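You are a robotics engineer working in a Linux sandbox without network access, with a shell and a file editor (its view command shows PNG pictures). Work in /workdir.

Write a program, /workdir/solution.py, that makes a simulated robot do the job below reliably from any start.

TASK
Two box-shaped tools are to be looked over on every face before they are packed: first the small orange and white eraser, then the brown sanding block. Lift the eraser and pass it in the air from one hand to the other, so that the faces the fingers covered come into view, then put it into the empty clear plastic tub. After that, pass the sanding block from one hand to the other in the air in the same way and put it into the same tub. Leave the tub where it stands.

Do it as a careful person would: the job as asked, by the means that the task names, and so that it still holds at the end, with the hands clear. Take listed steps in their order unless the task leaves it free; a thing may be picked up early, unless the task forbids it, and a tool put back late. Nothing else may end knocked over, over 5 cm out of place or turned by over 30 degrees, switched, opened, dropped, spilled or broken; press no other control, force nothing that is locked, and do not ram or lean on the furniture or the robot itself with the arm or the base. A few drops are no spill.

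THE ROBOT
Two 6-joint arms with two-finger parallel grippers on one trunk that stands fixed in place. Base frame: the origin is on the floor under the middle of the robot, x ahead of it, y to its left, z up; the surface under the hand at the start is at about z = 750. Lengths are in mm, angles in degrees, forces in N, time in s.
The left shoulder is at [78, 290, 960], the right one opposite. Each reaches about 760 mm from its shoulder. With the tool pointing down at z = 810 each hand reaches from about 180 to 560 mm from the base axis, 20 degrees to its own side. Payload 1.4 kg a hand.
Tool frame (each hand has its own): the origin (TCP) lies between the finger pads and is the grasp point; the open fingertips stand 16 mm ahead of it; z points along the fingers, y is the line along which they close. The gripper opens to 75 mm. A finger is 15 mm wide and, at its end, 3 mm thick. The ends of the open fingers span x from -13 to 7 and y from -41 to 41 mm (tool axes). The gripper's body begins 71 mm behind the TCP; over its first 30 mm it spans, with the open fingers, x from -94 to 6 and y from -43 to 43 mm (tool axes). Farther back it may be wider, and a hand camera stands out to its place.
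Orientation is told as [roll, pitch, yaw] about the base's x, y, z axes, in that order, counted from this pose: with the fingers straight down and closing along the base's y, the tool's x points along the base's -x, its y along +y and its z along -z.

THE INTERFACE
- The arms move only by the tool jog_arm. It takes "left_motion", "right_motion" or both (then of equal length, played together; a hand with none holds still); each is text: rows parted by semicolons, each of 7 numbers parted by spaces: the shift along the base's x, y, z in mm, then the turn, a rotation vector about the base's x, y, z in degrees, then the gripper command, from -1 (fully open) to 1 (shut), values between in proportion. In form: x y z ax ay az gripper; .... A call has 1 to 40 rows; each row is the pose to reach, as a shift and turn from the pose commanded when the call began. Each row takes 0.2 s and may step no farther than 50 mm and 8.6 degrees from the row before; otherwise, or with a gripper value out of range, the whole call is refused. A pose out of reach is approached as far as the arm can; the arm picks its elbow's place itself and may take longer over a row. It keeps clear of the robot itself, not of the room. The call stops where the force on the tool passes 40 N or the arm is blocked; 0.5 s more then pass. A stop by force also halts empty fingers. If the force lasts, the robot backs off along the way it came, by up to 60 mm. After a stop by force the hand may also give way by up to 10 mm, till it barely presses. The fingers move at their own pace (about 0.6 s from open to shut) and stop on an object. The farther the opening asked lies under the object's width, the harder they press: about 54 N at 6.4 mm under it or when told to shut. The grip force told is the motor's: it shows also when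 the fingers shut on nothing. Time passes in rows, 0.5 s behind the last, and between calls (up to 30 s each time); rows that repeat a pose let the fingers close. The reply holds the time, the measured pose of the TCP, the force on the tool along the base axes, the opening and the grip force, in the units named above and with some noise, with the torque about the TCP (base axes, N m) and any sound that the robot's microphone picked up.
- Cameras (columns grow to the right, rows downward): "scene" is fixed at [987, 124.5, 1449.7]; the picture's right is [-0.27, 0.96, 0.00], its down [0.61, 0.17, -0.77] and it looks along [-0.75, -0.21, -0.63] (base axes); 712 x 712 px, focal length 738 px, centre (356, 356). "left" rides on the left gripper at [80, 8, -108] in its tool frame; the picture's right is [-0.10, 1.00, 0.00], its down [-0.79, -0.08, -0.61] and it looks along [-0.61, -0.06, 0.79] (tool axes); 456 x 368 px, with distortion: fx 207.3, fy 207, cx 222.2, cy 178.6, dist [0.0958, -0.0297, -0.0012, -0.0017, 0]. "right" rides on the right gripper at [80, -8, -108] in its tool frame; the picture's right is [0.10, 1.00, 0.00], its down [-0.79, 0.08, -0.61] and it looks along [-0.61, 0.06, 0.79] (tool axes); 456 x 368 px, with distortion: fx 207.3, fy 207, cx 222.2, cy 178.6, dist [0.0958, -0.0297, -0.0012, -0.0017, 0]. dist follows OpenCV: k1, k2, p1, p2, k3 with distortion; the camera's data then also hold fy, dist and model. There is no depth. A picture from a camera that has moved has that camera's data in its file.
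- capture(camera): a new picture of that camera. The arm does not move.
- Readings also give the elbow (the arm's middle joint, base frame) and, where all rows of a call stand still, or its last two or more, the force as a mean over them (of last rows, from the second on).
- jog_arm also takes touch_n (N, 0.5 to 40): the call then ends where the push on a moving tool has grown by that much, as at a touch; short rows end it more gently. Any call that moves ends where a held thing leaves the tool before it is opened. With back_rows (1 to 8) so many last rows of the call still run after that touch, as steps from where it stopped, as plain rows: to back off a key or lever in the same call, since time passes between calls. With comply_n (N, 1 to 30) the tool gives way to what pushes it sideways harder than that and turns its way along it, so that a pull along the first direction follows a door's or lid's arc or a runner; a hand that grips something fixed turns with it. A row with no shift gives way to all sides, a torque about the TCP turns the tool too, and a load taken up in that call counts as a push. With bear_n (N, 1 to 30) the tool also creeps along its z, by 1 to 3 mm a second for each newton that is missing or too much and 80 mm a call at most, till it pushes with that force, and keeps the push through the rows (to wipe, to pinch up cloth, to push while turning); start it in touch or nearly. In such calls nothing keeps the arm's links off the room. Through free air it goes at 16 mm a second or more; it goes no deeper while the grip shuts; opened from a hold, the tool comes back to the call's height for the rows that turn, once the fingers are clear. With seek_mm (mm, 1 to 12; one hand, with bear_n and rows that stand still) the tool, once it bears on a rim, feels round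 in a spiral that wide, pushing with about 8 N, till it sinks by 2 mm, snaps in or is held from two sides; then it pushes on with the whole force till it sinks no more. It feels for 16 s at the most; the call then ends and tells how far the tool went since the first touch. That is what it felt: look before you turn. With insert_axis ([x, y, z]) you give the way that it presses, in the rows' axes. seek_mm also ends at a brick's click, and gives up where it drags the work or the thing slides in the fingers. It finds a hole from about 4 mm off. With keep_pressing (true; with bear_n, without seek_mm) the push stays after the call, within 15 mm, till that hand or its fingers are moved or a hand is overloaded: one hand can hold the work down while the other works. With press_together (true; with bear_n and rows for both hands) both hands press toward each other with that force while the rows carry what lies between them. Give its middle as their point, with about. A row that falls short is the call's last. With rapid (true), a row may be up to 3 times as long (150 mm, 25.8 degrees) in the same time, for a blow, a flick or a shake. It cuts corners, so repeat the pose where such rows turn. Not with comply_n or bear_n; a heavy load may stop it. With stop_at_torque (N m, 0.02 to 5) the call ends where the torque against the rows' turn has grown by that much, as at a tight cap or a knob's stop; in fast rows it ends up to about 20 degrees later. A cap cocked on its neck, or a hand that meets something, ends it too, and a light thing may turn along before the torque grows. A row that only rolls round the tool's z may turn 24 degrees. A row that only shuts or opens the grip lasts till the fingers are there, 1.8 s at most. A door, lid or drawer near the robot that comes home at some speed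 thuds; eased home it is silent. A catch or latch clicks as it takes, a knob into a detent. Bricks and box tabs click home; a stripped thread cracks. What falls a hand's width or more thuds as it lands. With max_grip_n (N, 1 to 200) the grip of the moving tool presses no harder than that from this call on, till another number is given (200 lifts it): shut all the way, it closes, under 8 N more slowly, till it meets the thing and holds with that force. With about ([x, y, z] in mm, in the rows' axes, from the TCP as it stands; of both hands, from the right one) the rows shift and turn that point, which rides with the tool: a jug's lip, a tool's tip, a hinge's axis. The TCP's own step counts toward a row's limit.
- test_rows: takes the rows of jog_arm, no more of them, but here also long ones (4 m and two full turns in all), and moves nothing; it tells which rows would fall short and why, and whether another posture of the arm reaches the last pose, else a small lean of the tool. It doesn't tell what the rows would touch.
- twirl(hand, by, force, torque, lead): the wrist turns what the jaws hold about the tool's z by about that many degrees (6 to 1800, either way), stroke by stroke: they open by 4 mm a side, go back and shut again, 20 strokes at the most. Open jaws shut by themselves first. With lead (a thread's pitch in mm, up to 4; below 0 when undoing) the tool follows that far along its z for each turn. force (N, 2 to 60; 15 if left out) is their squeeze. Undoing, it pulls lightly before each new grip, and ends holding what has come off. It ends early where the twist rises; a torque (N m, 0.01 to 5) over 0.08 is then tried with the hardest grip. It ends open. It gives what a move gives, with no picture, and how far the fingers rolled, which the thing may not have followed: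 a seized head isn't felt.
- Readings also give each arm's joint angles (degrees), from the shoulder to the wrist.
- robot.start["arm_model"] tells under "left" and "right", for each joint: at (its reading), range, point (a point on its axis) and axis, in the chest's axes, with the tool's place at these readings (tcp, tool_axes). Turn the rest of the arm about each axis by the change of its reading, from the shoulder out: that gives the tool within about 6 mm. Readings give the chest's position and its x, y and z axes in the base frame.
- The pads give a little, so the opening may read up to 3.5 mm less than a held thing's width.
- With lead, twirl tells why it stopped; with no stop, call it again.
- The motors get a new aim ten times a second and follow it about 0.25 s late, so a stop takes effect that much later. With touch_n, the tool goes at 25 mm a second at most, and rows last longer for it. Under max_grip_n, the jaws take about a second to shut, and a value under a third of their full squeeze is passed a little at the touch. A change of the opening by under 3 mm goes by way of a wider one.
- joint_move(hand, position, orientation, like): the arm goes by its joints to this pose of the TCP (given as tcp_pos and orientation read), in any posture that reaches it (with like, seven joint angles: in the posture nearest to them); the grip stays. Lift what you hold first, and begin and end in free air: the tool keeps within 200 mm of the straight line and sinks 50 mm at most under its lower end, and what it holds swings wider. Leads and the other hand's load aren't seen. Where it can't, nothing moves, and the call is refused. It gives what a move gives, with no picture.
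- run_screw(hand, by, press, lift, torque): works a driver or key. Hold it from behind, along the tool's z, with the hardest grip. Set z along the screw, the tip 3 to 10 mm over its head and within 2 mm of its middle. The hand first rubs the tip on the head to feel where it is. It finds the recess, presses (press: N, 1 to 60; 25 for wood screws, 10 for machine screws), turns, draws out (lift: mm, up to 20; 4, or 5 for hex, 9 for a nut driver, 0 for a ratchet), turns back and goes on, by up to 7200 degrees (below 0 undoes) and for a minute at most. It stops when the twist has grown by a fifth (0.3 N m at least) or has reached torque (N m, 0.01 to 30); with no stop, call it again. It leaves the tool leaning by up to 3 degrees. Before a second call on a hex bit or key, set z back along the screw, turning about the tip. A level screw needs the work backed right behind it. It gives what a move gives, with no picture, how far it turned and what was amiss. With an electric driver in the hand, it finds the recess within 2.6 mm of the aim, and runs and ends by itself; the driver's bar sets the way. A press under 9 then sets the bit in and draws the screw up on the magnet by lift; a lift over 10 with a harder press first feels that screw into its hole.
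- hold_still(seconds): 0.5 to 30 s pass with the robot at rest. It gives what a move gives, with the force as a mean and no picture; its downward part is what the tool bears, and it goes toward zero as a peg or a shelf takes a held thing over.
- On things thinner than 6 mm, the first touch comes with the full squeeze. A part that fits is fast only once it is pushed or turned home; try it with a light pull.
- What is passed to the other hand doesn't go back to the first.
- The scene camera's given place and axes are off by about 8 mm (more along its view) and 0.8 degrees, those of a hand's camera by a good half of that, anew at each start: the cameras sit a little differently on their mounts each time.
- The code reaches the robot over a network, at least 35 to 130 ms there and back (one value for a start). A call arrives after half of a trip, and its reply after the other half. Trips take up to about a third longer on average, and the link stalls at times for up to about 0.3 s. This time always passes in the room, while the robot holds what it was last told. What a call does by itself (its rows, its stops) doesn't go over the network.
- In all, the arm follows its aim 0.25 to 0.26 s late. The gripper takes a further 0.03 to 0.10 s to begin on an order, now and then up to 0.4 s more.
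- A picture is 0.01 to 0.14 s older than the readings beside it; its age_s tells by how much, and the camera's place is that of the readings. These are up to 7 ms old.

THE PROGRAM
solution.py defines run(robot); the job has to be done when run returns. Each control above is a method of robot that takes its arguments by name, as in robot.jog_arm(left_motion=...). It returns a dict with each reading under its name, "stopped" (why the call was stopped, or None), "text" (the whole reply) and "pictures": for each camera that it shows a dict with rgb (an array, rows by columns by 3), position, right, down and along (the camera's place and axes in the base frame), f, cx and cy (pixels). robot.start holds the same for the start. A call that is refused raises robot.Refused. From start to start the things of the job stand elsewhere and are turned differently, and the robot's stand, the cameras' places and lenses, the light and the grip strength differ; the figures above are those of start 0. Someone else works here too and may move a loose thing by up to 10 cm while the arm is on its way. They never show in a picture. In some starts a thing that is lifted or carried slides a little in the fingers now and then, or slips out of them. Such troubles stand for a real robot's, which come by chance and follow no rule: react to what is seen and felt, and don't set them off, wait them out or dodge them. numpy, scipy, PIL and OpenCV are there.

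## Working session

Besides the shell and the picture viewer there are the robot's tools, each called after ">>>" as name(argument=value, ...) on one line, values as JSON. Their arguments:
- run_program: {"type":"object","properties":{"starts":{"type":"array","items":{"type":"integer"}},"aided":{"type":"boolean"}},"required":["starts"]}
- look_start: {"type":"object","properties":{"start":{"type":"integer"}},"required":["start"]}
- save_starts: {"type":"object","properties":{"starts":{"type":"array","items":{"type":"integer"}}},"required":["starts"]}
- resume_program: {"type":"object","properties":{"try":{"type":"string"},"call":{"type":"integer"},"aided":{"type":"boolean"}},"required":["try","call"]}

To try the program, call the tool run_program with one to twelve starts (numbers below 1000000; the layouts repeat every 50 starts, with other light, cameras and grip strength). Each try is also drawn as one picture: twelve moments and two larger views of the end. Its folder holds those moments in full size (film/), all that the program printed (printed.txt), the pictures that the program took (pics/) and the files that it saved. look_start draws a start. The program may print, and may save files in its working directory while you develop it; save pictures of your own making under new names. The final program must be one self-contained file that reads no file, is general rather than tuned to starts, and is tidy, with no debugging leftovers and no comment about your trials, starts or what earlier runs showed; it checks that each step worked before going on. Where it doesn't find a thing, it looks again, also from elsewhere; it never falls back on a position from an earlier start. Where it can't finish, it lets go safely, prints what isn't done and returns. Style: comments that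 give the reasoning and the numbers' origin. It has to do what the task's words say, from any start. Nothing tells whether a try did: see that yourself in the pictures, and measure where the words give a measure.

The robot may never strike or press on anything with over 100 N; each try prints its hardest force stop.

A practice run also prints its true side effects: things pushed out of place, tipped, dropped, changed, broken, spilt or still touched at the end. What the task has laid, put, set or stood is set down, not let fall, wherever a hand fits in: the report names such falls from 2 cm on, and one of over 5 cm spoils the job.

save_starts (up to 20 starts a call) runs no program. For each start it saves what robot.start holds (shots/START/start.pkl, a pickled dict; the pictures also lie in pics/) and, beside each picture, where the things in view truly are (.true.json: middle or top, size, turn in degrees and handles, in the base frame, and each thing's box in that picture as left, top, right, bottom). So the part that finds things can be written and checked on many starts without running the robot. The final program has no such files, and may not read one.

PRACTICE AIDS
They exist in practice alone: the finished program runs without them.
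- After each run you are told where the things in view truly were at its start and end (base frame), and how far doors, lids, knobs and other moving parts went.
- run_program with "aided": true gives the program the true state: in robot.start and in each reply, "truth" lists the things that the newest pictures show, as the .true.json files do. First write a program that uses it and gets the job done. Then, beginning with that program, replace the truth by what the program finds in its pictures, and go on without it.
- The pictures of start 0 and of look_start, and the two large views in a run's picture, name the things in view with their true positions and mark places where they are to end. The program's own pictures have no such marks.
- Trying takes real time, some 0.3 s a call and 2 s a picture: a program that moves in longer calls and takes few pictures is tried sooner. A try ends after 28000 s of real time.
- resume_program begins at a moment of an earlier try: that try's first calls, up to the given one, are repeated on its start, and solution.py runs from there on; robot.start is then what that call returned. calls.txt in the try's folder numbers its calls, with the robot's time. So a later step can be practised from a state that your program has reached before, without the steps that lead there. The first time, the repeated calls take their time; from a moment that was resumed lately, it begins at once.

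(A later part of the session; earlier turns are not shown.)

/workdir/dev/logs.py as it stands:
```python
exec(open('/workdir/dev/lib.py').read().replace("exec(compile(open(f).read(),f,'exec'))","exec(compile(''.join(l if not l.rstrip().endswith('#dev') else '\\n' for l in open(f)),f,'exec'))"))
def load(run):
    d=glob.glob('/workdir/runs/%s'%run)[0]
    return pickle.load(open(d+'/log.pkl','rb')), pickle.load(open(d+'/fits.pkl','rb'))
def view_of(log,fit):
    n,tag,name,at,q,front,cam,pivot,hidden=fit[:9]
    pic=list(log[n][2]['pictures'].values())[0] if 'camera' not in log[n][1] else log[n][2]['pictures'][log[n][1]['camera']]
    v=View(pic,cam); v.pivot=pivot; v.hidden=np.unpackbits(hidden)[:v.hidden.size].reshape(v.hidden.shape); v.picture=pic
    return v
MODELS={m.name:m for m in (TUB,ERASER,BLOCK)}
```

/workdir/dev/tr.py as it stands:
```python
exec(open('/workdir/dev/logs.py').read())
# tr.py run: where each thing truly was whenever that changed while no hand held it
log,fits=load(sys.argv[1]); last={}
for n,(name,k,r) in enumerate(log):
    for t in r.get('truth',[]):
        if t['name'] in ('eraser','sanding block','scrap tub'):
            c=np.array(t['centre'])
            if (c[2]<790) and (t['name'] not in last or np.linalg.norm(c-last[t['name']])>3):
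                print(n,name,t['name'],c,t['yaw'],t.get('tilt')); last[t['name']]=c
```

```bash
cd /workdir; cat src/c_arm.py src/c_plan.py; cat dev/drop.py; cat dev/vw.py
```

```text
# ---------------------------------------------------------------- the arms' geometry

class Arm:
    """Joint angles from tool poses and back, for one pose or a stack, by the robot's arm model."""
    JOINTS = [0, 1, 3, 4, 5, 6]       # the third of the seven readings is no joint

    def __init__(self, start, side):
        model = start["arm_model"][side]
        chest = pose(true_axes(np.array(start["chest axes"]).T), start["chest position"])
        self.at = np.array(model["at"])[self.JOINTS] * DEG
        self.low, self.high = np.array(model["range"])[self.JOINTS].T * DEG
        self.points = p = carry(chest, np.array(model["point"])[self.JOINTS])
        self.axes = a = unit(np.array(model["axis"])[self.JOINTS] @ chest[:3, :3].T)
        self.home = chest @ pose(true_axes(np.array(model["tool_axes"]).T), model["tcp"])
        self.wrist = p[5] + a[5] * ((p[4] - p[5]) @ a[5])      # where the last two axes meet
        self.upper, self.fore = p[2] - p[1], p[3] - p[2]
        self.bend = angle_about(a[1], self.upper, self.fore)
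        # With the elbow within some 20 degrees of straight, the hand strays from its reading
        # by centimetres for seconds after each move, so that counts as the joint's limit.
        self.straight = self.at[2] - self.bend
        self.low[2] = self.straight + 22 * DEG

    def swing(self, joint, angle):
        point = self.points[joint]
        return pose(place=point) @ turned(self.axes[joint], angle) @ pose(place=-point)

    def tool(self, joints):
        result = self.home
        for joint in reversed(range(6)):
            result = self.swing(joint, joints[..., joint] - self.at[joint]) @ result
        return result

    def joints(self, tool):
        """The elbow-up posture.  The first joint turns the arm's plane through the wrist; the
        next three are parallel and pitch the hand in that plane; the last two make up the rest."""
        p, a = self.points, self.axes
        motion = tool @ inverse(self.home)
        slew = angle_about(a[0], self.wrist - p[0], carry(motion, self.wrist[None])[..., 0, :] - p[0])
        motion = self.swing(0, -slew) @ motion
        pitch = angle_about(a[1], a[5], motion[..., :3, :3] @ a[5])
        rest = turned(a[1], -pitch) @ motion
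        tilt = angle_about(a[4], a[5], rest[..., :3, :3] @ a[5])
        roll = angle_about(a[5], a[4], (turned(a[4], -tilt) @ rest)[..., :3, :3] @ a[4])
        span = (carry(motion, self.wrist[None])[..., 0, :] - p[1]
                - turned(a[1], pitch)[..., :3, :3] @ (self.wrist - p[3]))
        upper, fore = np.linalg.norm(self.upper), np.linalg.norm(self.fore)
        cosine = ((span ** 2).sum(-1) - upper ** 2 - fore ** 2) / (2 * upper * fore)
        # Beyond reach the bend goes on below zero, so that a search can tell how far beyond.
        elbow = np.arccos(np.clip(cosine, -1, 1)) - np.tanh(np.maximum(cosine - 1, 0)) - self.bend
        shoulder = angle_about(a[1], self.upper + turned(a[1], elbow)[..., :3, :3] @ self.fore, span)
        changes = np.stack([slew, shoulder, elbow, pitch - shoulder - elbow, tilt, roll], -1)
        return (self.at + changes + np.pi) % (2 * np.pi) - np.pi

    def margin(self, tool):
        """Degrees that the tightest joint has to spare at this pose."""
        joints = self.joints(tool)
        return np.minimum(joints - self.low, self.high - joints).min(-1) / DEG

    def strain(self, joints):
        """Two measures that grow as the elbow and the wrist come near to straight."""
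        angles = np.stack([joints[..., 2] - self.straight, joints[..., 4]], -1)
        return 1 / np.maximum(np.sin(angles), 0.25)

    def raised(self, joints, rise):
        """The posture with the hand higher by about rise, lifted from the shoulder so that the elbow stays bent."""
        lift = np.array([0, 1, 0, -1, 0, 0]) * DEG
        gain = (self.tool(joints + lift) - self.tool(joints))[..., 2, 3]
        return np.clip(joints + (rise / gain)[..., None] * lift, -np.inf, np.maximum(self.high, joints))


# ---------------------------------------------------------------- planning

# Each plan is the cheapest of many candidates.  A cost grows with the square of what a
# candidate lacks of a comfortable margin; small costs on top prefer an upright tool.
SPARE = 14.0                          # degrees that each joint should have left
ROOM = 12.0                           # mm that the hand should keep from things
MOST_LEAN, MOST_PITCH = 26 * DEG, 35 * DEG
# A hand may truly be 15 mm lower than it reads, and sags by as much again on a long way.
TRAVEL_Z = TABLE_Z + Tub.HEIGHT + 40
HOVER = TRAVEL_Z - TABLE_Z            # how far above its goal a hand begins to close in


def search(cost, bounds):
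    """The parameters of least cost within these bounds; cost takes a stack of parameter sets."""
    return differential_evolution(lambda tries: cost(tries.T), bounds, popsize=20, maxiter=60, seed=0,
                                  vectorized=True, updating="deferred", polish=False).x


def lack(value, wanted):
    return np.maximum(wanted - value, 0) ** 2


def turning_cost(tools, now):
    """Keeps a plan that is made again from close by from turning the hand round for a slight gain."""
    return 0 if now is None else 4 * (3 - (tools[:, :3, :3] * now[:3, :3]).sum((1, 2)))


def leaning(pitch, roll):
    """A turn about the tool's y, which leaves the pads' planes as they are, then about its x."""
    return turned(X, roll) @ turned(Y, pitch)


def reaching_to(tool, points, depth):
    """The tool poses, moved along their parent's z till the foremost of these points is at depth."""
    return shifted(z=depth - carry(tool, points)[..., 2].max(-1)) @ tool


def way_up(tool, slant):
    """The way out, per mm of height: straight up (slant 0), along the fingers (1) or between."""
    way = -tool[:, :3, 2] * slant[:, None] + Z * (1 - slant[:, None])
    return way / np.maximum(way[:, 2:], 0.3)


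def lengthwise(held):
    """The turn by right angles that names a held box's axes like the tool's own: y across the
    pads and x along the box toward its free end, which gravity can only turn toward the tool's z."""
    along = held[:3, 0] * np.sign(held[:3, 0] @ (X + Z))
    return squaring(held, frame(along, np.cross(along, Y)))


def in_tub(tub, at):
    return bool(TUB.distance(carry(inverse(tub), at[None, :3, 3]) * (1, 1, 0), inside=True)[0] > 0)


def room_among(points, things, inside):
    """Least distance of each set of points from the tub and the boxes in things: {model: pose}."""
    room = np.full(points.shape[:-2], np.inf)
    for model, at in things.items():
        local = carry(inverse(at), points)
        room = np.minimum(room, (TUB.distance(local, inside) if model is TUB else model.distance(local)).min(-1))
    return room


class Grasp:
    """How a hand takes a lying box: by its two sides, near one end.

    The other end is then on the camera's side, where the fingers' edges are straight and
    leave most room for the second hand.  tool and way are in the box's axes."""

    def __init__(self, arm, box, at, others, now=None):
        self.arm, self.at, self.others, self.now = arm, at, others, now
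        index, up = upper_side(at)
        self.upright = squaring(at, frame(at[:3, 0 if index else 1], -up))
        self.length, self.width, self.height = np.abs(self.upright[:3, :3].T) @ box.size
        self.inside = in_tub(others[TUB], at)
        self.opening = min(self.width + (14 if self.inside else 18), FULL_OPENING)
        self.points = gripper_points(self.opening)
        # The tips stop 4 mm short of the table, except at a thin box, where they need all its height.
        self.depth = min(max(self.height - 4, 13), 28)
        # Leaning sideways lifts one finger, which must still meet the box 8 mm under its top.
        self.most_roll = roll = np.arcsin(min(2 * (self.depth - 8) / (self.opening + self.width), 0.4))
        bounds = [(-1, 1), (-MOST_PITCH, MOST_PITCH), (-roll, roll), (0, 1), (0, self.length / 2)]
        choice = search(lambda tries: self.judge(tries)[0], bounds)
        self.choice = choice #dev
        self.cost, self.spare, self.room, self.tool, self.way = (value[0] for value in self.judge(choice[None]))
        self.possible = index != 0 and self.spare > 3 and self.room > 2

    def judge(self, tries):
        flip, pitch, roll, slant, inset = tries.T
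        # The pads cover about the outer third, unless something is in the way there.
        from_end = 13 + (self.length - 62) / 3 + inset
        lean = shifted(x=from_end - self.length / 2) @ leaning(pitch, roll)
        # Leaning sideways, the tool is shifted so that the tips still straddle the box evenly.
        lean = shifted(y=-lean[:, 1, 2] * (FINGER_TIP - self.depth / 2)) @ lean
        lean = reaching_to(lean, self.points[:8], self.depth - self.height / 2)
        tool = self.upright @ turned(Z, np.pi * (flip > 0)) @ lean
        world = self.at @ tool
        way = way_up(world, slant)
        path = np.array([pose(place=rise * way) @ world for rise in (0, 15, 35, HOVER)])
        spare = self.arm.margin(path[[0, -1]]).min(0)
        # The fingers' slanting backs come close to the table when the tool leans their way.
        heel = self.height / 2 - carry(lean, self.points[self.points[:, 2] < -40])[..., 2].max(-1)
        room = np.minimum(room_among(carry(path[:3], self.points), self.others, self.inside).min(0), heel - 6)
        # Held farther in, by however much, the box will have to be set aside and taken anew.
        cost = (lack(spare, SPARE) + 2 * lack(room, ROOM) + 0.02 * lack(spare, 30) + (1 - slant) ** 2
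                + 40 * np.tanh(inset / 4) + (pitch / (8 * DEG)) ** 2 + 25 * (roll / self.most_roll) ** 2
                + turning_cost(world, self.now))
        return cost, spare, room, tool, way @ self.at[:3, :3]


def second_grip(size, offset, pitch):
    """Tool pose of the second hand in a box's axes, if those are named as the tool's own.

    The tool stands back from the middle by offset.  Its tips reach over the middle of the
    pads' faces but stop 3 mm short of the far side, on which the box is to be stood."""
    tool = shifted(x=-offset) @ turned(Y, pitch)
    return reaching_to(tool, gripper_points(0)[:8], min(size[2] - 3, 38) - size[2] / 2)


class Placing:
    """Where a hand sets a box down, and along which way it goes in and out.

    thing, way and the pose reserved for the block are in the axes of the site: the tub, or a
    spot on the table.  Far parts can only be reached with a leaning tool.  Before the pass the
    grip is still open to choice (held is None), and is pitched so that the box stays level."""

    def __init__(self, arm, box, site, things, held=None, now=None, reserved=None,
                 floor=Tub.FLOOR, along=(-55, 55), across=(-40, 40)):
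        self.arm, self.box, self.site, self.things = arm, box, site, things
        self.held, self.now, self.reserved, self.floor = held, now, reserved, floor
        self.inside, self.to_one_side = site is things[TUB], sum(across) != 0
        self.square = turned(X, 90 * DEG) if held is None else lengthwise(held)
        self.size = np.abs(self.square[:3, :3].T) @ box.size
        self.opening = min(self.size[1] + 12, 70)
        self.points = gripper_points(self.opening)
        lean = (-MOST_LEAN, MOST_LEAN)
        choice = search(lambda tries: self.judge(tries)[0], [along, across, (-np.pi, np.pi), lean, lean, lean, (0, 1)])
        self.pitch = choice[3]
        self.choice = choice #dev
        self.cost, self.spare, self.room, self.thing, self.way = (value[0] for value in self.judge(choice[None]))
        self.possible = self.spare > 3 and self.room > 2

    def judge(self, tries):
        along, across, turn, pitch, tilt, roll, slant = tries.T
        if self.held is None:
            grip = self.square @ second_grip(self.size, self.size[0] / 4, pitch)
        else:
            grip, pitch = inverse(self.held), 0
        thing = shifted(along, across) @ turned(Z, turn) @ pose(DOWN) @ leaning(tilt, roll) @ inverse(self.square)
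        lowest = np.minimum(carry(thing, self.box.corners)[..., 2].min(-1),
                            carry(thing @ grip, self.points[:8])[..., 2].min(-1))
        thing = shifted(z=self.floor - lowest) @ thing
        tool = self.site @ thing @ grip
        way = way_up(tool, slant)
        rises = np.array([pose(place=rise * way) for rise in (0, 20, 45, 70, HOVER)])
        spare = self.arm.margin(rises[[0, -1]] @ tool).min(0)
        rooms = np.array([room_among(carry(rises[:4] @ at, points), self.things, self.inside).min(0)
                          for at, points in ((tool, self.points), (self.site @ thing, self.box.points))])
        room = rooms.min(0)
        # A box that is let go while tilted by more than some 20 degrees would topple.
        cost = (lack(spare, SPARE) + 2 * lack(room, ROOM) + 0.02 * lack(spare, 30)
                + 0.05 * lack(rooms, 2 * ROOM).sum(0) + (1 - slant) ** 2 + turning_cost(tool, self.now)
                + (pitch / (10 * DEG)) ** 2 + (tilt / (3 * DEG)) ** 2 + (roll / (4 * DEG)) ** 2)
        if self.reserved is not None:
            cost += lack(room_among(carry(thing, self.box.points), {BLOCK: self.reserved}, True), 24) / 2
        if self.to_one_side:
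            cost += lack(np.abs(across), 22) / 10
        if not self.inside:            # it has to be picked up again, by a hand that is turned otherwise
            berth = room_among(carry(self.site @ thing, self.box.points), self.things, False)
            cost += lack(berth, 90) / 20 + (across / 50) ** 2
        return cost, spare, room, thing, way @ self.site[:3, :3]


def shared_placing(arms, tub):
    """The eraser's placing that leaves the block, which the other arm brings, a good place too."""
    plans = []
    for across in ((-40, 0), (0, 40)):
        block = Placing(arms[1], BLOCK, tub, {TUB: tub}, across=across)
        eraser = Placing(arms[0], ERASER, tub, {TUB: tub}, reserved=block.thing)
        plans.append((block.cost + eraser.cost, eraser))
        eraser.block = block #dev
    return min(plans, key=lambda plan: plan[0])[1]


class Passing:
    """How the second hand takes a box from the first, and where in the air they meet.

    The second hand comes from the side, at right angles to the first and with its straight
    edges facing the first one's, and closes on the two faces that the first does not cover."""
    # Held out like this, a hand may truly be 60 mm from where it reads.  So the second hand looks
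    # from far back along its z before it comes to its stand-off, and the box is kept higher than usual.
    FAR, STAND_OFF, RETREAT = (120.0, 160.0), 75.0, 70.0

    def __init__(self, giver, taker, box, pitch, avoid=()):
        self.giver, self.taker, self.box, self.avoid = giver, taker, box, avoid
        held = giver.held
        square = lengthwise(held) @ pose(frame(-X, SIDE[giver.side] * Y))
        self.size = size = np.abs(square[:3, :3].T) @ box.size
        self.opening = min(size[1] + 26, FULL_OPENING)
        self.release = min(size[2] + 20, FULL_OPENING)
        # As near the middle as leaves room between the hands; if none does, with less pitch.
        offsets = np.arange(size[0] / 6, size[0] / 2 - 9)
        for share in (1, 0.5, 0):
            grips = square @ second_grip(size, offsets, np.full(len(offsets), pitch * share))
            rooms = self.between(held @ grips)
            choice = np.argmin(2 * lack(rooms, ROOM + 2) + 4 * np.arange(len(offsets)))
            self.grip, self.room = grips[choice], rooms[choice]
            if self.room > ROOM - 4:
                break
        # Around this pose both arms have most to spare: the first hand points forward on the
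        # second one's side, and the second hand's camera looks down on the box.
        self.usual = pose(frame((0, -0.6 * SIDE[giver.side], -0.8), X), (490, -200 * SIDE[giver.side], 950))
        choice = search(lambda tries: self.judge(tries)[0], [(-60, 60), (-80, 80), (-30, 70)] + 3 * [(-0.5, 0.5)])
        self.cost, self.spare, self.tool = (value[0] for value in self.judge(choice[None]))
        self.choice = choice #dev
        self.possible = self.spare > 3 and self.room > ROOM / 2

    def between(self, takers):
        """Least room between the hands as one comes and the other goes; takers in the giver's axes."""
        backs = [shifted(z=-back) for back in (0, 15, 30)]
        ways = np.array([takers @ back for back in backs] + [inverse(back) @ takers for back in backs])
        return np.minimum(
            gripper_distance(carry(ways, gripper_points(self.opening, 4)), self.release).min((0, -1)),
            gripper_distance(carry(inverse(ways), gripper_points(self.release, 4)), self.opening).min((0, -1)))

    def judge(self, tries):
        shift, turn = tries[:, :3], tries[:, 3:]
        giver = pose(rot(turn) @ self.usual[:3, :3], self.usual[:3, 3] + shift)
        taker = giver @ self.giver.held @ self.grip
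        spare, low = np.inf, carry(giver @ self.giver.held, self.box.corners)[..., 2].min(-1) - 40
        for hand, tool, back in ((self.giver, giver, self.RETREAT), (self.taker, taker, self.FAR[0])):
            ends = np.array([tool, tool @ shifted(z=-back)])
            spare = np.minimum(spare, hand.arm.margin(ends).min(0))
            low = np.minimum(low, carry(ends, gripper_points(FULL_OPENING, 30))[..., 2].min((0, -1)))
        cost = lack(spare, 28) / 4 + lack(low, TRAVEL_Z) + ((shift / 25) ** 2 + (turn / (6 * DEG)) ** 2).sum(1)
        for place in self.avoid:
            cost += lack(np.linalg.norm(giver[:, :3, 3] - place, axis=1), 70) / 20
        return cost, spare, giver

# ---- development only: forced drops
_pass, _set = Job.pass_over, Job.set_down
_done = set()
def _kind(job, box):
    h = int(abs(job.robot.start['left_tcp_pos'][0]) * 10)
    return KINDS[(h // (1 if box is ERASER else 7)) % len(KINDS)]
def _drop(job, hand, box, over_tub):
    _done.add(box)
    if over_tub:
        rng = np.random.default_rng(int(abs(job.robot.start['left_tcp_pos'][1]) * 10))
        job.partner(hand).park()
        goal = hand.tool.copy(); c = (goal @ hand.held)[:3, 3]
        goal[:2, 3] += job.things[TUB][:2, 3] - c[:2] + rng.normal(0, 20, 2)
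        if hand.arm.margin(goal) < 3:
            goal = pose(rot(-20 * DEG * Y) @ DOWN, (*(job.things[TUB][:2, 3] + (20, 0)), 900))
        hand.travel(goal)
    hand.set_opening(min(hand.opening + 12, 75)); hand.set_opening(0)
    print('FORCED', _kind(job, box), box.name)
    raise Trouble('forced slip')
def pass_over(self, box, giver):
    if box not in _done and _kind(self, box) == 'giver over tub': _drop(self, giver, box, True)
    _pass(self, box, giver)
def set_down(self, box, hand):
    if box not in _done and _kind(self, box).startswith('taker'): _drop(self, hand, box, 'tub' in _kind(self, box))
    _set(self, box, hand)
Job.pass_over, Job.set_down = pass_over, set_down
KINDS = ['giver over tub', 'taker at pass', 'taker over tub']
import sys,glob,cv2,numpy as np,re
# vw.py run from to [cols] [scale]: montage of the annotated views between these call numbers
d='/workdir/runs/'+sys.argv[1]; a,b=int(sys.argv[2]),int(sys.argv[3]); cols=int(sys.argv[4]) if len(sys.argv)>4 else 4; sc=float(sys.argv[5]) if len(sys.argv)>5 else .5
tags=sys.argv[6].split(',') if len(sys.argv)>6 else None
fs=[f for f in sorted(glob.glob(d+'/v*.jpg')) if a<=int(f.split('_')[-2])<=b and (not tags or f.split('_')[-1][:-4] in tags)]
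ims=[cv2.resize(cv2.imread(f),(int(912*sc),int(736*sc)),interpolation=cv2.INTER_AREA) for f in fs]
while len(ims)%cols: ims.append(ims[0]*0)
cv2.imwrite('/workdir/dev/a.jpg',np.vstack([np.hstack(ims[i:i+cols]) for i in range(0,len(ims),cols)]))
```

```bash
cd /workdir; sed -n 195,420p src/b_vision.py
```

```text
        """For each point: the offset of the best edge along its normal, and that edge's strength.

        Strength is about 1 for a plain edge and 0 where there is none."""
        line = self.kind == LINE
        pitch = np.where(line, np.maximum(0.5, LINE_WIDTH * self.scale / 8), 0.5)
        count = int(2 * radius) + 12
        offsets = np.arange(-count, count + 1) * pitch[:, None]
        track = self.pixels[:, None] + offsets[..., None] * self.normal[:, None]
        profile = np.mean([view.read(self.colour, track + k * self.along[:, None])
                           for k in (-1.5, 0, 1.5)], 0)
        level = gaussian_filter1d(profile, 4, axis=1)
        fall = -gaussian_filter1d(profile, 1.5, axis=1, order=1)
        ridge = -gaussian_filter1d(profile, 3.5, axis=1, order=2)
        response = np.where(line[:, None], ridge, np.where(self.either_way[:, None], abs(fall), fall))
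        plain = np.where(line[:, None], 0.002 * level,
                         np.where((self.colour == DARK)[:, None], 1.5, 0.06 * level + 0.4))
        peak = np.zeros(response.shape, bool)
        peak[:, 1:-1] = (response[:, 1:-1] > response[:, :-2]) & (response[:, 1:-1] >= response[:, 2:])
        steps = np.abs(np.arange(-count, count + 1)) / (2 * radius)
        # An edge nearer to the far side of a narrow face belongs to that side.
        peak &= (steps <= 1) & ((line | any_side)[:, None] | (offsets > -self.face_width[:, None] / 2))
        best = np.argmax(np.where(peak, response * np.exp(-steps ** 2), -1), 1).clip(1, 2 * count - 1)
        rows = np.arange(len(best))
        a, b, c = (response[rows, best + k] for k in (-1, 0, 1))
        fine = np.clip(0.5 * (a - c) / np.minimum(a - 2 * b + c, -1e-6), -0.5, 0.5)
        strength = np.where(peak[rows, best], np.clip(b / plain[rows, best], 0, 1), 0)
        return offsets[rows, best] + fine * pitch, strength, pitch


def slide(view, model, guesses, reach, sideways=None, in_front=None):
    """The guesses, each moved across the picture by up to reach pixels to where it suits best."""
    spans = (np.arange(-span, span + 1, 2.0) for span in (sideways or reach, reach))
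    shifts = np.array(list(itertools.product(*spans)))
    found = []
    for guess in guesses:
        score = Traced(view, model, guess, in_front).contrast(view, shifts)
        middle = guess[:3, 3]
        ray = view.ray(view.pixels(middle) + shifts[np.argmax(score)])
        found.append((score.max(), pose(guess[:3, :3], view.camera[:3, 3] + ray * view.depth(middle))))
    return sorted(found, key=lambda item: -item[0])


def refine(view, model, at, prior, in_front, radii):
    """Pull a pose onto the picture's edges.  prior(pose) gives its doubts in standard deviations.

    Returns the pose and the share of the outline that then lies on an edge."""
    probes = np.diag([0.05] * 3 + [1e-3] * 3)
    for radius in radii:
        traced = Traced(view, model, at, in_front)
        if len(traced.points) < 12:
            return at, 0.0
        offset, strength, pitch = traced.edges(view, radius)
        target = traced.pixels + offset[:, None] * traced.normal

        def misses(p):
            apart = ((view.pixels(carry(p, traced.points)) - target) * traced.normal).sum(1)
            return np.concatenate([apart / (2 * pitch), prior(p)])

        for _ in range(3):
            miss = misses(at)
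            slope = np.column_stack([(misses(nudged(at, d[:3], d[3:])) - miss) / d.max() for d in probes])
            weight = np.ones(len(miss))
            weight[:len(offset)] = strength ** 2 / (1 + (miss[:len(offset)] / (0.35 * radius)) ** 2)
            step = -np.linalg.solve(slope.T @ (weight[:, None] * slope) + np.diag([1e-3] * 3 + [1.0] * 3),
                                    slope.T @ (weight * miss))
            at = nudged(at, step[:3], step[3:])
    traced = Traced(view, model, at, in_front)
    use = traced.kind != CREASE
    if use.sum() < 10:
        return at, 0.0
    # The two edges of a face that is seen edge-on blur into one.
    edge_on = (traced.face_width < 3) & (traced.kind == STEP)
    strength = np.where(edge_on, traced.edges(view, 3, any_side=True)[1], traced.edges(view, 1.5)[1])
    return at, strength[use].mean() * min(1.0, traced.share_shown / 0.3)


def near(guess, shift, turn, axes=np.eye(3)):
    """Prior: the pose is the guess, give or take this shift along and turn about these axes."""
    def prior(p):
        moved, rotated = difference(guess, p)
        return np.concatenate([moved @ axes / shift, rotated @ axes / turn])
    return prior


def resting(view, guess, height):
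    """Prior: the thing lies level, with the same side up as the guess and its origin at this height."""
    index, up = upper_side(guess)
    sign = up @ guess[:3, index]
    # The description gives the scene camera's error as 8 mm and 0.8 degrees, a hand's as some
    # mm and 2 to 6 degrees.
    pivot, slack = (view.camera[:3, 3], (8, 1 * DEG)) if view.pivot is None else (view.pivot, (8, 4 * DEG))

    def prior(p):
        normal = sign * p[:3, index]
        rise = (pivot - p[:3, 3]) @ normal - (pivot[2] - height)
        return np.array([rise / slack[0], normal[0] / slack[1], normal[1] / slack[1]])
    return prior


# ---------------------------------------------------------------- models

def beyond(excess):
    """Signed distance from a box or rectangle, given how far a point is beyond each pair of sides."""
    return np.sqrt((np.maximum(excess, 0) ** 2).sum(-1)) + np.minimum(excess.max(-1), 0)


class Fingers:
    def __init__(self, side, opening):
        self.shape = Outline()
        for finger, outer, edge in FINGER_EDGES:
            sign = finger * SIDE[side]
            points = (np.array(edge) + (0, opening / 2, 0)) * (1, sign, 1)
            for start, end in zip(points, points[1:]):
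                self.shape.add(start, end, -20 * outer * sign * Y, DARK, STEP, 2.5)

    def outline(self, eye):
        return self.shape


class Box:
    """A box with rounded edges, made of coloured stretches along its length.

    A stretch is (from x, to x, colour, what its low and high end look like): "face" for an end
    face in the same colour, "edge" where the colour just stops, None where no edge is sought."""

    def __init__(self, name, size, rounding, stretches):
        self.name, self.size, self.rounding, self.stretches = name, np.array(size, float), rounding, stretches
        self.corners = corners(-self.size / 2, self.size / 2)
        grid = np.array(list(itertools.product(*(np.linspace(-s / 2, s / 2, n)
                                                 for s, n in zip(self.size, (7, 3, 3))))))
        self.points = grid[np.isclose(np.abs(grid), self.size / 2).any(1)]

    def distance(self, local):
        """How far points, given in the box's axes, are from it; below zero inside."""
        return beyond(np.abs(local) - self.size / 2)

    def outline(self, eye):
        shape = Outline()
        for low_x, high_x, colour, ends in self.stretches:
            low, high = -self.size / 2, self.size / 2
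            low[0], high[0] = low_x, high_x
            faces = [(axis, sign, ends[sign > 0] if axis == 0 else "face")
                     for axis in range(3) for sign in (-1, 1)]
            for pair in itertools.combinations(faces, 2):
                if pair[0][0] != pair[1][0] and pair[0][2] and pair[1][2]:
                    self._add_edge(shape, eye, low, high, colour, pair)
        return shape

    def _add_edge(self, shape, eye, low, high, colour, pair):
        run = 3 - pair[0][0] - pair[1][0]
        middle, normals, shown, core = (low + high) / 2, [], [], np.zeros(3)
        for axis, sign, look in pair:
            middle[axis] = high[axis] if sign > 0 else low[axis]
            normals.append(sign * np.eye(3)[axis])
            shown.append(look == "face" and sign * (eye[axis] - middle[axis]) > 0)
            core -= self.rounding * normals[-1]
        if not any(shown):
            return
        along = np.eye(3)[run]
        if all(shown):
            bulge = unit(normals[0] + normals[1])
        else:                           # the line of sight grazes the rounded edge
            bulge = unit(np.cross(along, eye - middle))
            bulge *= np.sign(bulge @ (normals[0] + normals[1]))
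        if pair[0][2] == "face":
            middle = middle + core + self.rounding * bulge
        # Of two faces that meet in a crease, the narrower in the picture bounds the search.
        widths = [(high - low)[pair[1 - i][0]] for i in (0, 1)]
        seen = [widths[i] * (unit(eye - middle) @ normals[i]) if shown[i] else np.inf for i in (0, 1)]
        face = int(np.argmin(seen))
        half = along * ((high - low)[run] / 2 - self.rounding - 1)
        # The short edges alone tell where along its length the box is, so they get points more densely.
        shape.add(middle - half, middle + half, -normals[1 - face] * widths[face], colour,
                  CREASE if all(shown) else STEP, self.size[0] / (56 if run else 28))


# Sizes are those of the things; rounding and the sleeve's ends are measured in pictures.
ERASER = Box("eraser", (62, 22, 12), 0.8,
             [(-29.5, 9.0, ORANGE, ("edge", "edge")), (9.0, 31.0, PALE, (None, "face"))])
BLOCK = Box("sanding block", (110, 62, 30), 2.5, [(-55.0, 55.0, ORANGE, ("face", "face"))])


class Tub:
    """The tub, with its origin under the middle of its floor and x along its length."""
    name = "tub"
    HEIGHT, FLOOR = 70.0, 4.0
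    # Half length, half width, corner radius and height of the two pale lines, as pictured.
    RIM, SEAM = (92.5, 62.5, 21.0, 68.0), (82.0, 52.0, 15.0, 2.0)

    def __init__(self):
        self.shape = Outline()
        for line, spacing in ((self.RIM, 7), (self.SEAM, 14)):
            ring = self.ring(line)
            for start, end in zip(ring, np.roll(ring, -1, 0)):
                self.shape.add(start, end, -(start + end) * (0.1, 0.1, 0), PALE, LINE, spacing)

    @staticmethod
    def ring(line):
        length, width, radius, z = line
        points = []
        for quarter, (sx, sy) in enumerate(((1, 1), (-1, 1), (-1, -1), (1, -1))):
            for angle in (90 * quarter + np.array([0, 45, 90])) * DEG:
                points.append((sx * (length - radius) + radius * np.cos(angle),
                               sy * (width - radius) + radius * np.sin(angle), z))
        return np.array(points)

    def outline(self, eye):
        return self.shape

    def distance(self, local, inside=False):
        """How far points that are to stay inside (or outside) are from the wall; below zero past it."""
        seam, rim = np.array(self.SEAM[:3]), np.array(self.RIM[:3]) - LINE_WIDTH / 2
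        wall = seam + np.clip(local[..., 2:] / self.HEIGHT, 0, 1) * (rim - seam)
        out = beyond(np.abs(local[..., :2]) - wall[..., :2] + wall[..., 2:]) - wall[..., 2]
        return beyond(np.stack([-out if inside else out - LINE_WIDTH, local[..., 2] - self.HEIGHT], -1))


class Board:
    """The pale board along the far side of the table, with its origin on the table under its near edge."""
    name = "board"
    # Distance behind the edge and height of the board and of what lies on it, triangulated from pictures.
    STEPS = ((0, 33), (15, 50), (25, 80))
    UNDERSIDE = 23.0

    def distance(self, local):
        return np.min([beyond(np.stack([back - local[..., 0], local[..., 2] - top], -1))
```

```bash
cd /workdir; grep -v '    go\|  steer\|travel off' runs/021_start76/notes.txt | head -70; python dev/vw.py 021_start76 30 90 4 .45
```

```text
[0] left mount 0.87
[0] right mount 0.90
[3] board [646.   0. 750.]
[3] survey tub 0.96 (array([491.7,  11. , 750. ]), 2)
[3] survey sanding block 0.96 (array([499.7, 253.4, 765. ]), 2)
[3] survey eraser 1.00 (array([ 511.1, -137.6,  756. ]), 2)
[3] grasps [('left', np.float64(770.6), 0, -4), ('right', np.float64(3.3), 24, 21)]
[6] hover 1.00 [-7.6 -5.9  0.2] [0.2 1.6 3. ]
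[6] nearboard [   2.  -137.6    0. ]
[6] neartub 1.00 [ 1.7 -1.5 -1.1]
[6] grasp right 3.49 23.93 18.56 [-12.8  -0.8] [1. 0.]
[9] watch eraser 1.00 [-0.7  0.1  1.1] [ 0.2 -0.6  0.3]
[11] watch eraser 1.00 [-0.5 -2.8 -0.4] [ 0.3 -0.1 -0.3]
[15] watch eraser 1.00 [-0.1 -0.6 -0.4] [-0.3 -0.5  0.1]
[16] closed right 20.90 [21.5 -0.   6.6]
[22] TROUBLE forced slip
[27] board [646.   0. 750.]
[27] survey tub 0.96 (array([491.8,  11. , 750. ]), 2)
[27] survey sanding block 0.96 (array([499.7, 253.4, 765. ]), 2)
[27] survey eraser 0.90 (array([497.5,   4.3, 756. ]), 2)
[27] grasps [('left', np.float64(45.7), 28, 12), ('right', np.float64(46.7), 23, 12)]
[30] hover 0.84 [ 1.5 -8.8 -1.5] [-1.1  6.3  1.8]
[30] nearboard [22.   4.3 -0. ]
[30] neartub 0.99 [-10.5   4.    3.4]
[30] grasp right 73.41 31.76 9.21 [-26.6  -5.1] [ 1. 31.]
[33] watch eraser 0.73 [-0.8  0.   2.5] [-0.4  0.2  0.7]
[35] watch eraser 0.74 [-11.    1.5   7.6] [ 0.8 -5.2  0.2]
[38] watch eraser 0.58 [-3.2 -3.   0.6] [ 0.1 -0.  -0.9]
[38] TROUBLE the eraser is not where the right hand last saw it
[42] board [646.   0. 750.]
[42] survey tub 0.95 (array([491.7,  11. , 750. ]), 2)
[42] survey sanding block 0.96 (array([499.8, 253.4, 765. ]), 2)
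[42] survey eraser 0.90 (array([497.5,   4.3, 756. ]), 2)
[42] grasps [('left', np.float64(45.7), 28, 12), ('right', np.float64(46.7), 23, 12)]
[44] hover 0.84 [ 1.9 -8.3 -1. ] [0.  6.7 3. ]
[44] nearboard [24.   4.3  0. ]
[44] neartub 0.99 [-10.4   3.3   2.9]
[44] grasp right 69.75 31.88 9.39 [-27.1  -4.3] [ 0.8 31. ]
[48] watch eraser 0.74 [-1.1 -2.6  2.3] [ 0.7 -0.1 -0.6]
[52] watch eraser 0.70 [-9.8  0.9  5.9] [-1.2 -5.5  0.1]
[57] watch eraser 0.56 [-4.5 -0.7  2.4] [-0.2  0.2 -0.5]
[57] TROUBLE the eraser is not where the right hand last saw it
[61] board [646.   0. 750.]
[61] survey tub 0.96 (array([491.8,  11.1, 750. ]), 2)
[61] survey sanding block 0.95 (array([499.8, 253.4, 765. ]), 2)
[61] survey eraser 0.90 (array([497.5,   4.3, 756. ]), 2)
[61] grasps [('left', np.float64(45.6), 28, 12), ('right', np.float64(46.7), 23, 12)]
[63] hover 0.84 [ 2.1 -8.6 -1.6] [-0.7  6.1  1.8]
[63] nearboard [22.   4.3  0. ]
[63] neartub 0.99 [-11.    3.9   4. ]
[63] grasp right 79.85 32.59 8.79 [-26.4  -5.7] [ 0.8 31. ]
[66] watch eraser 0.74 [-2.2 -2.3  3.9] [-0.2  0.7  0.7]
[68] watch eraser 0.73 [-1.   0.8  2.3] [-0.2  0.9  0.1]
[71] watch eraser 0.65 [-8.5 -1.3  3. ] [ 0.4 -6.  -0.5]
[73] watch eraser 0.58 [-5.8  3.2  3. ] [ 0.5 -0.1  0.3]
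[73] TROUBLE the eraser is not where the right hand last saw it
[77] board [646.   0. 750.]
[77] survey tub 0.94 (array([491.7,  11. , 750. ]), 2)
[77] survey sanding block 0.95 (array([499.8, 253.4, 765. ]), 2)
[77] survey eraser 0.90 (array([497.5,   4.3, 756. ]), 2)
[77] grasps [('left', np.float64(45.7), 28, 12), ('right', np.float64(46.7), 23, 12)]
[79] hover 0.84 [ 2.3 -8.6 -1.7] [-0.1  6.3  2.9]
[79] nearboard [22.   4.3  0. ]
[79] neartub 0.98 [-10.8   3.5   3.9]
[79] grasp right 76.00 32.17 8.94 [-26.4  -5. ] [ 0.9 31. ]
[82] watch eraser 0.73 [-2.2 -1.2  3.7] [-0.5  0.7  0. ]
[84] watch eraser 0.71 [-11.5   1.7   7.1] [ 0.8 -5.7 -0.2]
[88] watch eraser 0.65 [-2.5 -2.2  0.3] [-0.3 -0.  -1. ]
[92] watch eraser 0.54 [-1.6  1.4  0.8] [ 0.1 -0.4  0.9]
[92] TROUBLE the eraser is not where the right hand last saw it
```

View /workdir/dev/a.jpg

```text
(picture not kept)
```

```bash
cd /workdir; grep -v '    go\|  steer\|travel off\|board\|survey tub\|neartub' runs/021_start71/notes.txt | cut -c1-170 | head -120; cat runs/021_start71/printed.txt
```

```text
[0] left mount 0.90
[0] right mount 0.91
[3] survey sanding block 0.43 (array([477.3, 262.3, 765. ]), 2)
[3] survey eraser 0.86 (array([ 561.3, -335.9,  756. ]), 2)
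[3] grasps [('left', np.float64(5463.9), -56, -2), ('right', np.float64(5.3), 23, 17)]
[6] hover 1.00 [  1.4 -21.2   4.8] [-0.2 -1.5 -0.5]
[6] grasp right 4.86 23.56 17.43 [-15.9  -0.6] [1. 0.]
[11] watch eraser 1.00 [-3.3 -3.   1.5] [ 0.7 -0.4  0.4]
[14] watch eraser 1.00 [0.  1.7 0.6] [-1.1  0.6  0.3]
[17] watch eraser 1.00 [-3.9 -1.8 -2.7] [ 1.2 -1.1 -0.4]
[21] watch eraser 0.99 [-0.3 -1.8  1.3] [-0.5  0.5  0.1]
[24] watch eraser 1.00 [-1.5 -0.5 -1.7] [ 0.5 -1.1  0.1]
[25] closed right 21.00 [20.6 -0.   7. ]
[28] passing 98.44 10.13 8.36 [-10.7   6.   47.4  -0.2  -0.2   0.3] pitch -17.72 [23.2  0.   2.4]
[33] pass 120.00 1.00 [ -1.    1.9 -27.3] [-0.5  0.1 -0.4]
[35] pass 75.00 1.00 [ 4.  -6.7 -5.3] [-0.3 -0.1 -0.4]
[38] watch eraser 0.95 [ 3.2 -4.6 -0.5] [ 0.7  0.3 -0.7]
[40] watch eraser 0.99 [ 0.5  0.  -0.1] [ 0.3 -0.2  0.2]
[42] watch eraser 0.70 [ 3.8 -7.4  5. ] [-1.6  0.2  0. ]
[47] closed left 10.50 [23.2  0.   3.5]
[52] TROUBLE forced slip
[57] survey sanding block 0.41 (array([475.2, 266.6, 765. ]), 2)
[57] survey eraser 0.80 (array([593.5, 102.5, 756. ]), 2)
[60] survey sanding block 0.82 (array([436.6, 261.8, 765. ]), 2)
[60] survey eraser 0.24 (array([522.7, -79.2, 756. ]), 2)
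[62] survey eraser 0.94 (array([560.6, 115.2, 756. ]), 2)
[62] grasps [('left', np.float64(24.8), 14, 18), ('right', np.float64(2539.1), -6, -20)]
[65] hover 0.96 [ 30.2 -24.3  -0.8] [ 0.7 -4.9 -1.7]
[65] grasp left 43.22 13.88 10.01 [-18.7   9.2] [0.9 0. ]
[70] watch eraser 0.95 [2.8 1.4 2.7] [ 1.3 -1.   2.1]
[73] watch eraser 0.95 [-2.7 -3.1  1.7] [-0.3  1.1 -0.5]
[76] watch eraser 0.82 [-1.  -1.2 -1.9] [-0.1 -0.1 -0.4]
[78] watch eraser 0.89 [-0.5 -0.3  0.4] [0.1 0.6 0.1]
[82] watch eraser 0.85 [-2.9 -3.8 -0.3] [0.2 1.2 0.2]
[86] watch eraser 0.85 [-0.7  0.9  0.3] [-0.2  0.8 -0.1]
[90] closed left 21.50 [22.2  0.   9. ]
[92] TROUBLE the left hand was stopped: stopped in row 9 (left hand): the held thing left the tool; the commanded pose is now the measured one
[98] survey sanding block 0.40 (array([475.2, 266.5, 765. ]), 2)
[98] survey eraser 0.88 (array([565.4, 106.4, 756. ]), 2)
[98] grasps [('left', np.float64(30.1), 14, 17), ('right', np.float64(2834.9), -12, -20)]
[101] hover 1.00 [-2.9 -9.8 -3.3] [ 3.4 -0.8 -0.5]
[101] grasp left 34.75 12.30 20.54 [-6.1  9.3] [1. 0.]
[105] watch eraser 0.99 [1.7 0.2 2.1] [ 1.1 -0.5  0.6]
[109] watch eraser 0.97 [-6.  -7.7  1. ] [-1.2  0.5 -0.7]
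[112] watch eraser 0.97 [ 0.9  0.3 -0.4] [ 0.1 -0.9  0. ]
[115] watch eraser 0.88 [-0.6  1.1 -0.8] [-0.3  0.7  0.2]
[119] watch eraser 0.88 [0.  0.7 0.7] [0.5 0.7 0.4]
[120] closed left 22.00 [18.   0.  12.1]
[122] TROUBLE the left hand was stopped: stopped in row 8 (left hand): the held thing left the tool; the commanded pose is now the measured one
[127] survey sanding block 0.40 (array([475. , 266.5, 765. ]), 2)
[127] survey eraser 0.99 (array([575.1, 116.8, 756. ]), 2)
[127] grasps [('left', np.float64(60.4), 13, 9), ('right', np.float64(3834.6), -26, -20)]
[130] hover 1.00 [ 1.  -8.7 -1.3] [ 0.8 -2.6  1.5]
[130] grasp left 22.63 13.89 11.28 [-19.7   5.9] [0.9 0. ]
[135] watch eraser 1.00 [-2.  -3.1  3.6] [ 1.6  0.4 -0.2]
[139] watch eraser 1.00 [-0.7  0.3  1.6] [0.6 0.4 0.1]
[142] watch eraser 1.00 [-4.  -1.5  0.5] [-2.   1.  -0.5]
[146] watch eraser 1.00 [ 2.  -0.2 -1.3] [ 1.3 -0.7  0.9]
[150] watch eraser 1.00 [-3.4 -4.4 -0.1] [-0.6  0.3 -1.3]
[154] watch eraser 1.00 [ 2.   0.5 -1.8] [ 1.5 -0.8  1.1]
[155] closed left 21.50 [20.7  0.   8.5]
[157] TROUBLE the left hand was stopped: stopped in row 9 (left hand): the held thing left the tool; the commanded pose is now the measured one
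[162] survey sanding block 0.44 (array([489. , 254.3, 781. ]), 1)
[162] survey eraser 0.97 (array([567.5, 139.1, 756. ]), 2)
[162] grasps [('left', np.float64(11.6), 16, 12), ('right', np.float64(3395.9), -31, -12)]
[165] hover 1.00 [-0.9 -7.2  3. ] [ 3.2 -1.1  0.8]
[165] grasp left 10.68 21.10 16.13 [-23.9   0.7] [0.9 0. ]
[168] watch eraser 1.00 [-2.7 -1.2  5. ] [-0.2  0.8 -0.1]
[171] watch eraser 1.00 [-1.5 -1.9  1. ] [ 0.   0.5 -0.3]
[175] watch eraser 1.00 [-0.9 -2.2 -0.7] [-0.2 -0.9  0.4]
[179] watch eraser 1.00 [-0.6 -1.4 -2.9] [ 0.2 -0.1 -0.2]
[180] closed left 20.80 [22.6 -0.   3.2]
[183] placing 98.10 32.22 9.66 [ 28.5 -23.1] [179.7 -15.2   1.6 -12.8] 0.46 floor 4.00
[185] tub 0.86 [ -0.5 -12.4   5. ] [ 1.8 -3.  -0.6] shown 0.60
[185] placing 98.44 31.44 9.55 [ 19.8 -23.2] [179.7  -8.3   1.5 -12.8] 0.60 floor 4.00
[190] watch tub 0.87 [-1.6 -2.   3.6] [-0.   0.1 -0.1]
[193] watch tub 0.91 [-4.2 -1.9 -1.7] [0.3 0.1 0. ]
[197] after 0.85 0.98 [ 13.8 -24.7   7.6] [ 19.8 -23.2  14.2] 2
[199] survey sanding block 0.43 (array([475.4, 266.5, 765. ]), 2)
[202] survey sanding block 0.85 (array([436.4, 261.7, 765. ]), 2)
[202] grasps [('left', np.float64(0.4), 28, 56), ('right', np.float64(1209.7), -19, 11)]
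[204] hover 1.00 [ 8.6 -4.  -3.7] [ 4.3 -1.1 -0.1]
[204] grasp left 0.38 27.92 55.74 [-4.   0.3] [1. 0.]
[207] watch sanding block 0.99 [-0.1 -4.4  0.4] [ 0.1 -0.8  0.4]
[209] watch sanding block 0.93 [-0.8 -3.  -0.1] [-0.   0.3  0.2]
[210] closed left 61.00 [25.7  0.   2.5]
[213] passing 52.28 15.94 24.74 [ 16.9 -12.9  30.8  -0.1  -0.2  -0.3] pitch 10.17 [16.3 -0.  12.9]
[215] load left 0.91 [24.7  0.   4.5] [ 0.   1.9 -0. ] op 61.00
[218] pass 120.00 1.00 [ 0.1 -1.2  1.1] [ 6.8 -5.1  0.6]
[220] pass 75.00 0.98 [-4.9  3.2 -3.5] [2.  0.1 2.3]
[223] watch sanding block 1.00 [ 1.8  1.2 -1.1] [-1.   0.1  0.2]
[225] watch sanding block 0.78 [-0.9  2.7  0.1] [ 1.2 -0.9 -0. ]
[227] closed right 30.60 [17.  -0.  14.6]
[232] TROUBLE forced slip
[237] survey sanding block 0.00 None
[239] survey sanding block 0.64 (array([671.1, 375. , 765. ]), 2)
[241] survey sanding block 0.65 (array([671.6, 377.4, 765. ]), 2)
[243] survey sanding block 0.76 (array([ 561.8, -170.5,  765. ]), 2)
[245] survey sanding block 0.55 (array([ 569.9, -179.5,  765. ]), 2)
[249] survey sanding block 0.02 (array([ 258.7, -149.2,  765. ]), 2)
[251] survey sanding block 0.53 (array([580.1, -83.8, 781. ]), 1)
[253] survey sanding block 0.68 (array([ 591. , -159.7,  765. ]), 2)
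[255] survey sanding block 0.47 (array([ 594.2, -156.3,  765. ]), 2)
[256] grasps [('left', np.float64(2483.4), -32, 1), ('right', np.float64(4.4), 18, 38)]
[258] hover 1.00 [28.1  3.2  8.6] [ 1.7 -2.1 -2.7]
[258] grasp right 6.29 15.52 16.47 [ 8.2 -3. ] [1. 0.]
[263] watch sanding block 1.00 [-1.8 -1.6  1. ] [ 1.3 -1.9  0.8]
[266] watch sanding block 1.00 [ 0.2 -3.6  1.3] [-0.1 -0.5 -0.4]
[269] watch sanding block 1.00 [-4.  -0.5 -1.8] [-0.3 -0.1  0.1]
[271] watch sanding block 0.96 [-2.8  1.  -1.3] [0.1 0.5 0.2]
[273] watch sanding block 0.97 [0.3 0.1 0.3] [-0.   0.6  0.1]
[274] closed right 61.90 [24.3 -0.  11. ]
[277] placing 113.86 12.62 11.06 [11.5 -3.6] [-167.4   15.5  -26.   -14.1] 0.97 floor 4.00
[281] tub 0.90 [-0.4 11.5 14.9] [ 4.9 -2.7  2.2] shown 0.51
[281] placing 92.04 14.27 11.13 [12.5 -4.5] [-166.6   12.2  -23.1  -12.5] 0.81 floor 4.00
[286] watch tub 0.83 [-2.  -2.7 -2. ] [-0.9 -0.4 -1. ]
[290] watch tub 1.00 [-4.4 -4.4 -2.1] [-1.4  0.9 -0.2]
[297] after 0.80 0.96 [19.1 -1.9 28.3] [12.5 -4.5 45.3] 2
FORCED taker at pass eraser
Forced slip.
The left hand was stopped: stopped in row 9 (left hand): the held thing left the tool; the commanded pose is now the measured one.
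The left hand was stopped: stopped in row 8 (left hand): the held thing left the tool; the commanded pose is now the measured one.
The left hand was stopped: stopped in row 9 (left hand): the held thing left the tool; the commanded pose is now the measured one.
FORCED taker at pass sanding block
Forced slip.
Done: the eraser was passed from hand to hand and is in the tub.
Done: the sanding block was passed from hand to hand and is in the tub.
```

```bash
cd /workdir; python dev/vw.py 021_start71 57 185 5 .36 watch,hover,same,load; python dev/tr.py 021_start71 | head -50; sed -n 88,95p runs/021_start71/calls.txt | cut -c1-400
```

```text
0 start eraser [ 552. -356.  756.] 137.0 0
0 start scrap tub [513.  29. 785.] -32.0 0
0 start sanding block [446. 247. 765.] -159.0 0
51 jog_arm eraser [588.  93. 756.] 65.0 0
51 jog_arm scrap tub [511.  25. 785.] -31.0 0
51 jog_arm sanding block [445. 251. 765.] -156.0 0
90 jog_arm eraser [583.  94. 756.] 66.0 2
92 jog_arm eraser [559.  97. 756.] 69.0 0
122 jog_arm eraser [571. 107. 756.] 12.0 180
122 jog_arm scrap tub [507.  20. 785.] -30.0 0
157 jog_arm eraser [563. 130. 756.] 10.0 0
192 jog_arm eraser [497.  51. 788.] -30.0 13
194 jog_arm eraser [506.  49. 763.] -30.0 13
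195 jog_arm eraser [507.  49. 760.] -31.0 0
231 jog_arm sanding block [ 581. -173.  767.] -99.0 2
295 jog_arm sanding block [491.  32. 778.] -14.0 12
88 159.9 s jog_arm
89 160.7 s jog_arm
90 161.8 s jog_arm
91 161.8 s capture
92 164.1 s jog_arm
93 165.6 s hold_still
94 166.8 s jog_arm
95 173.5 s jog_arm
```

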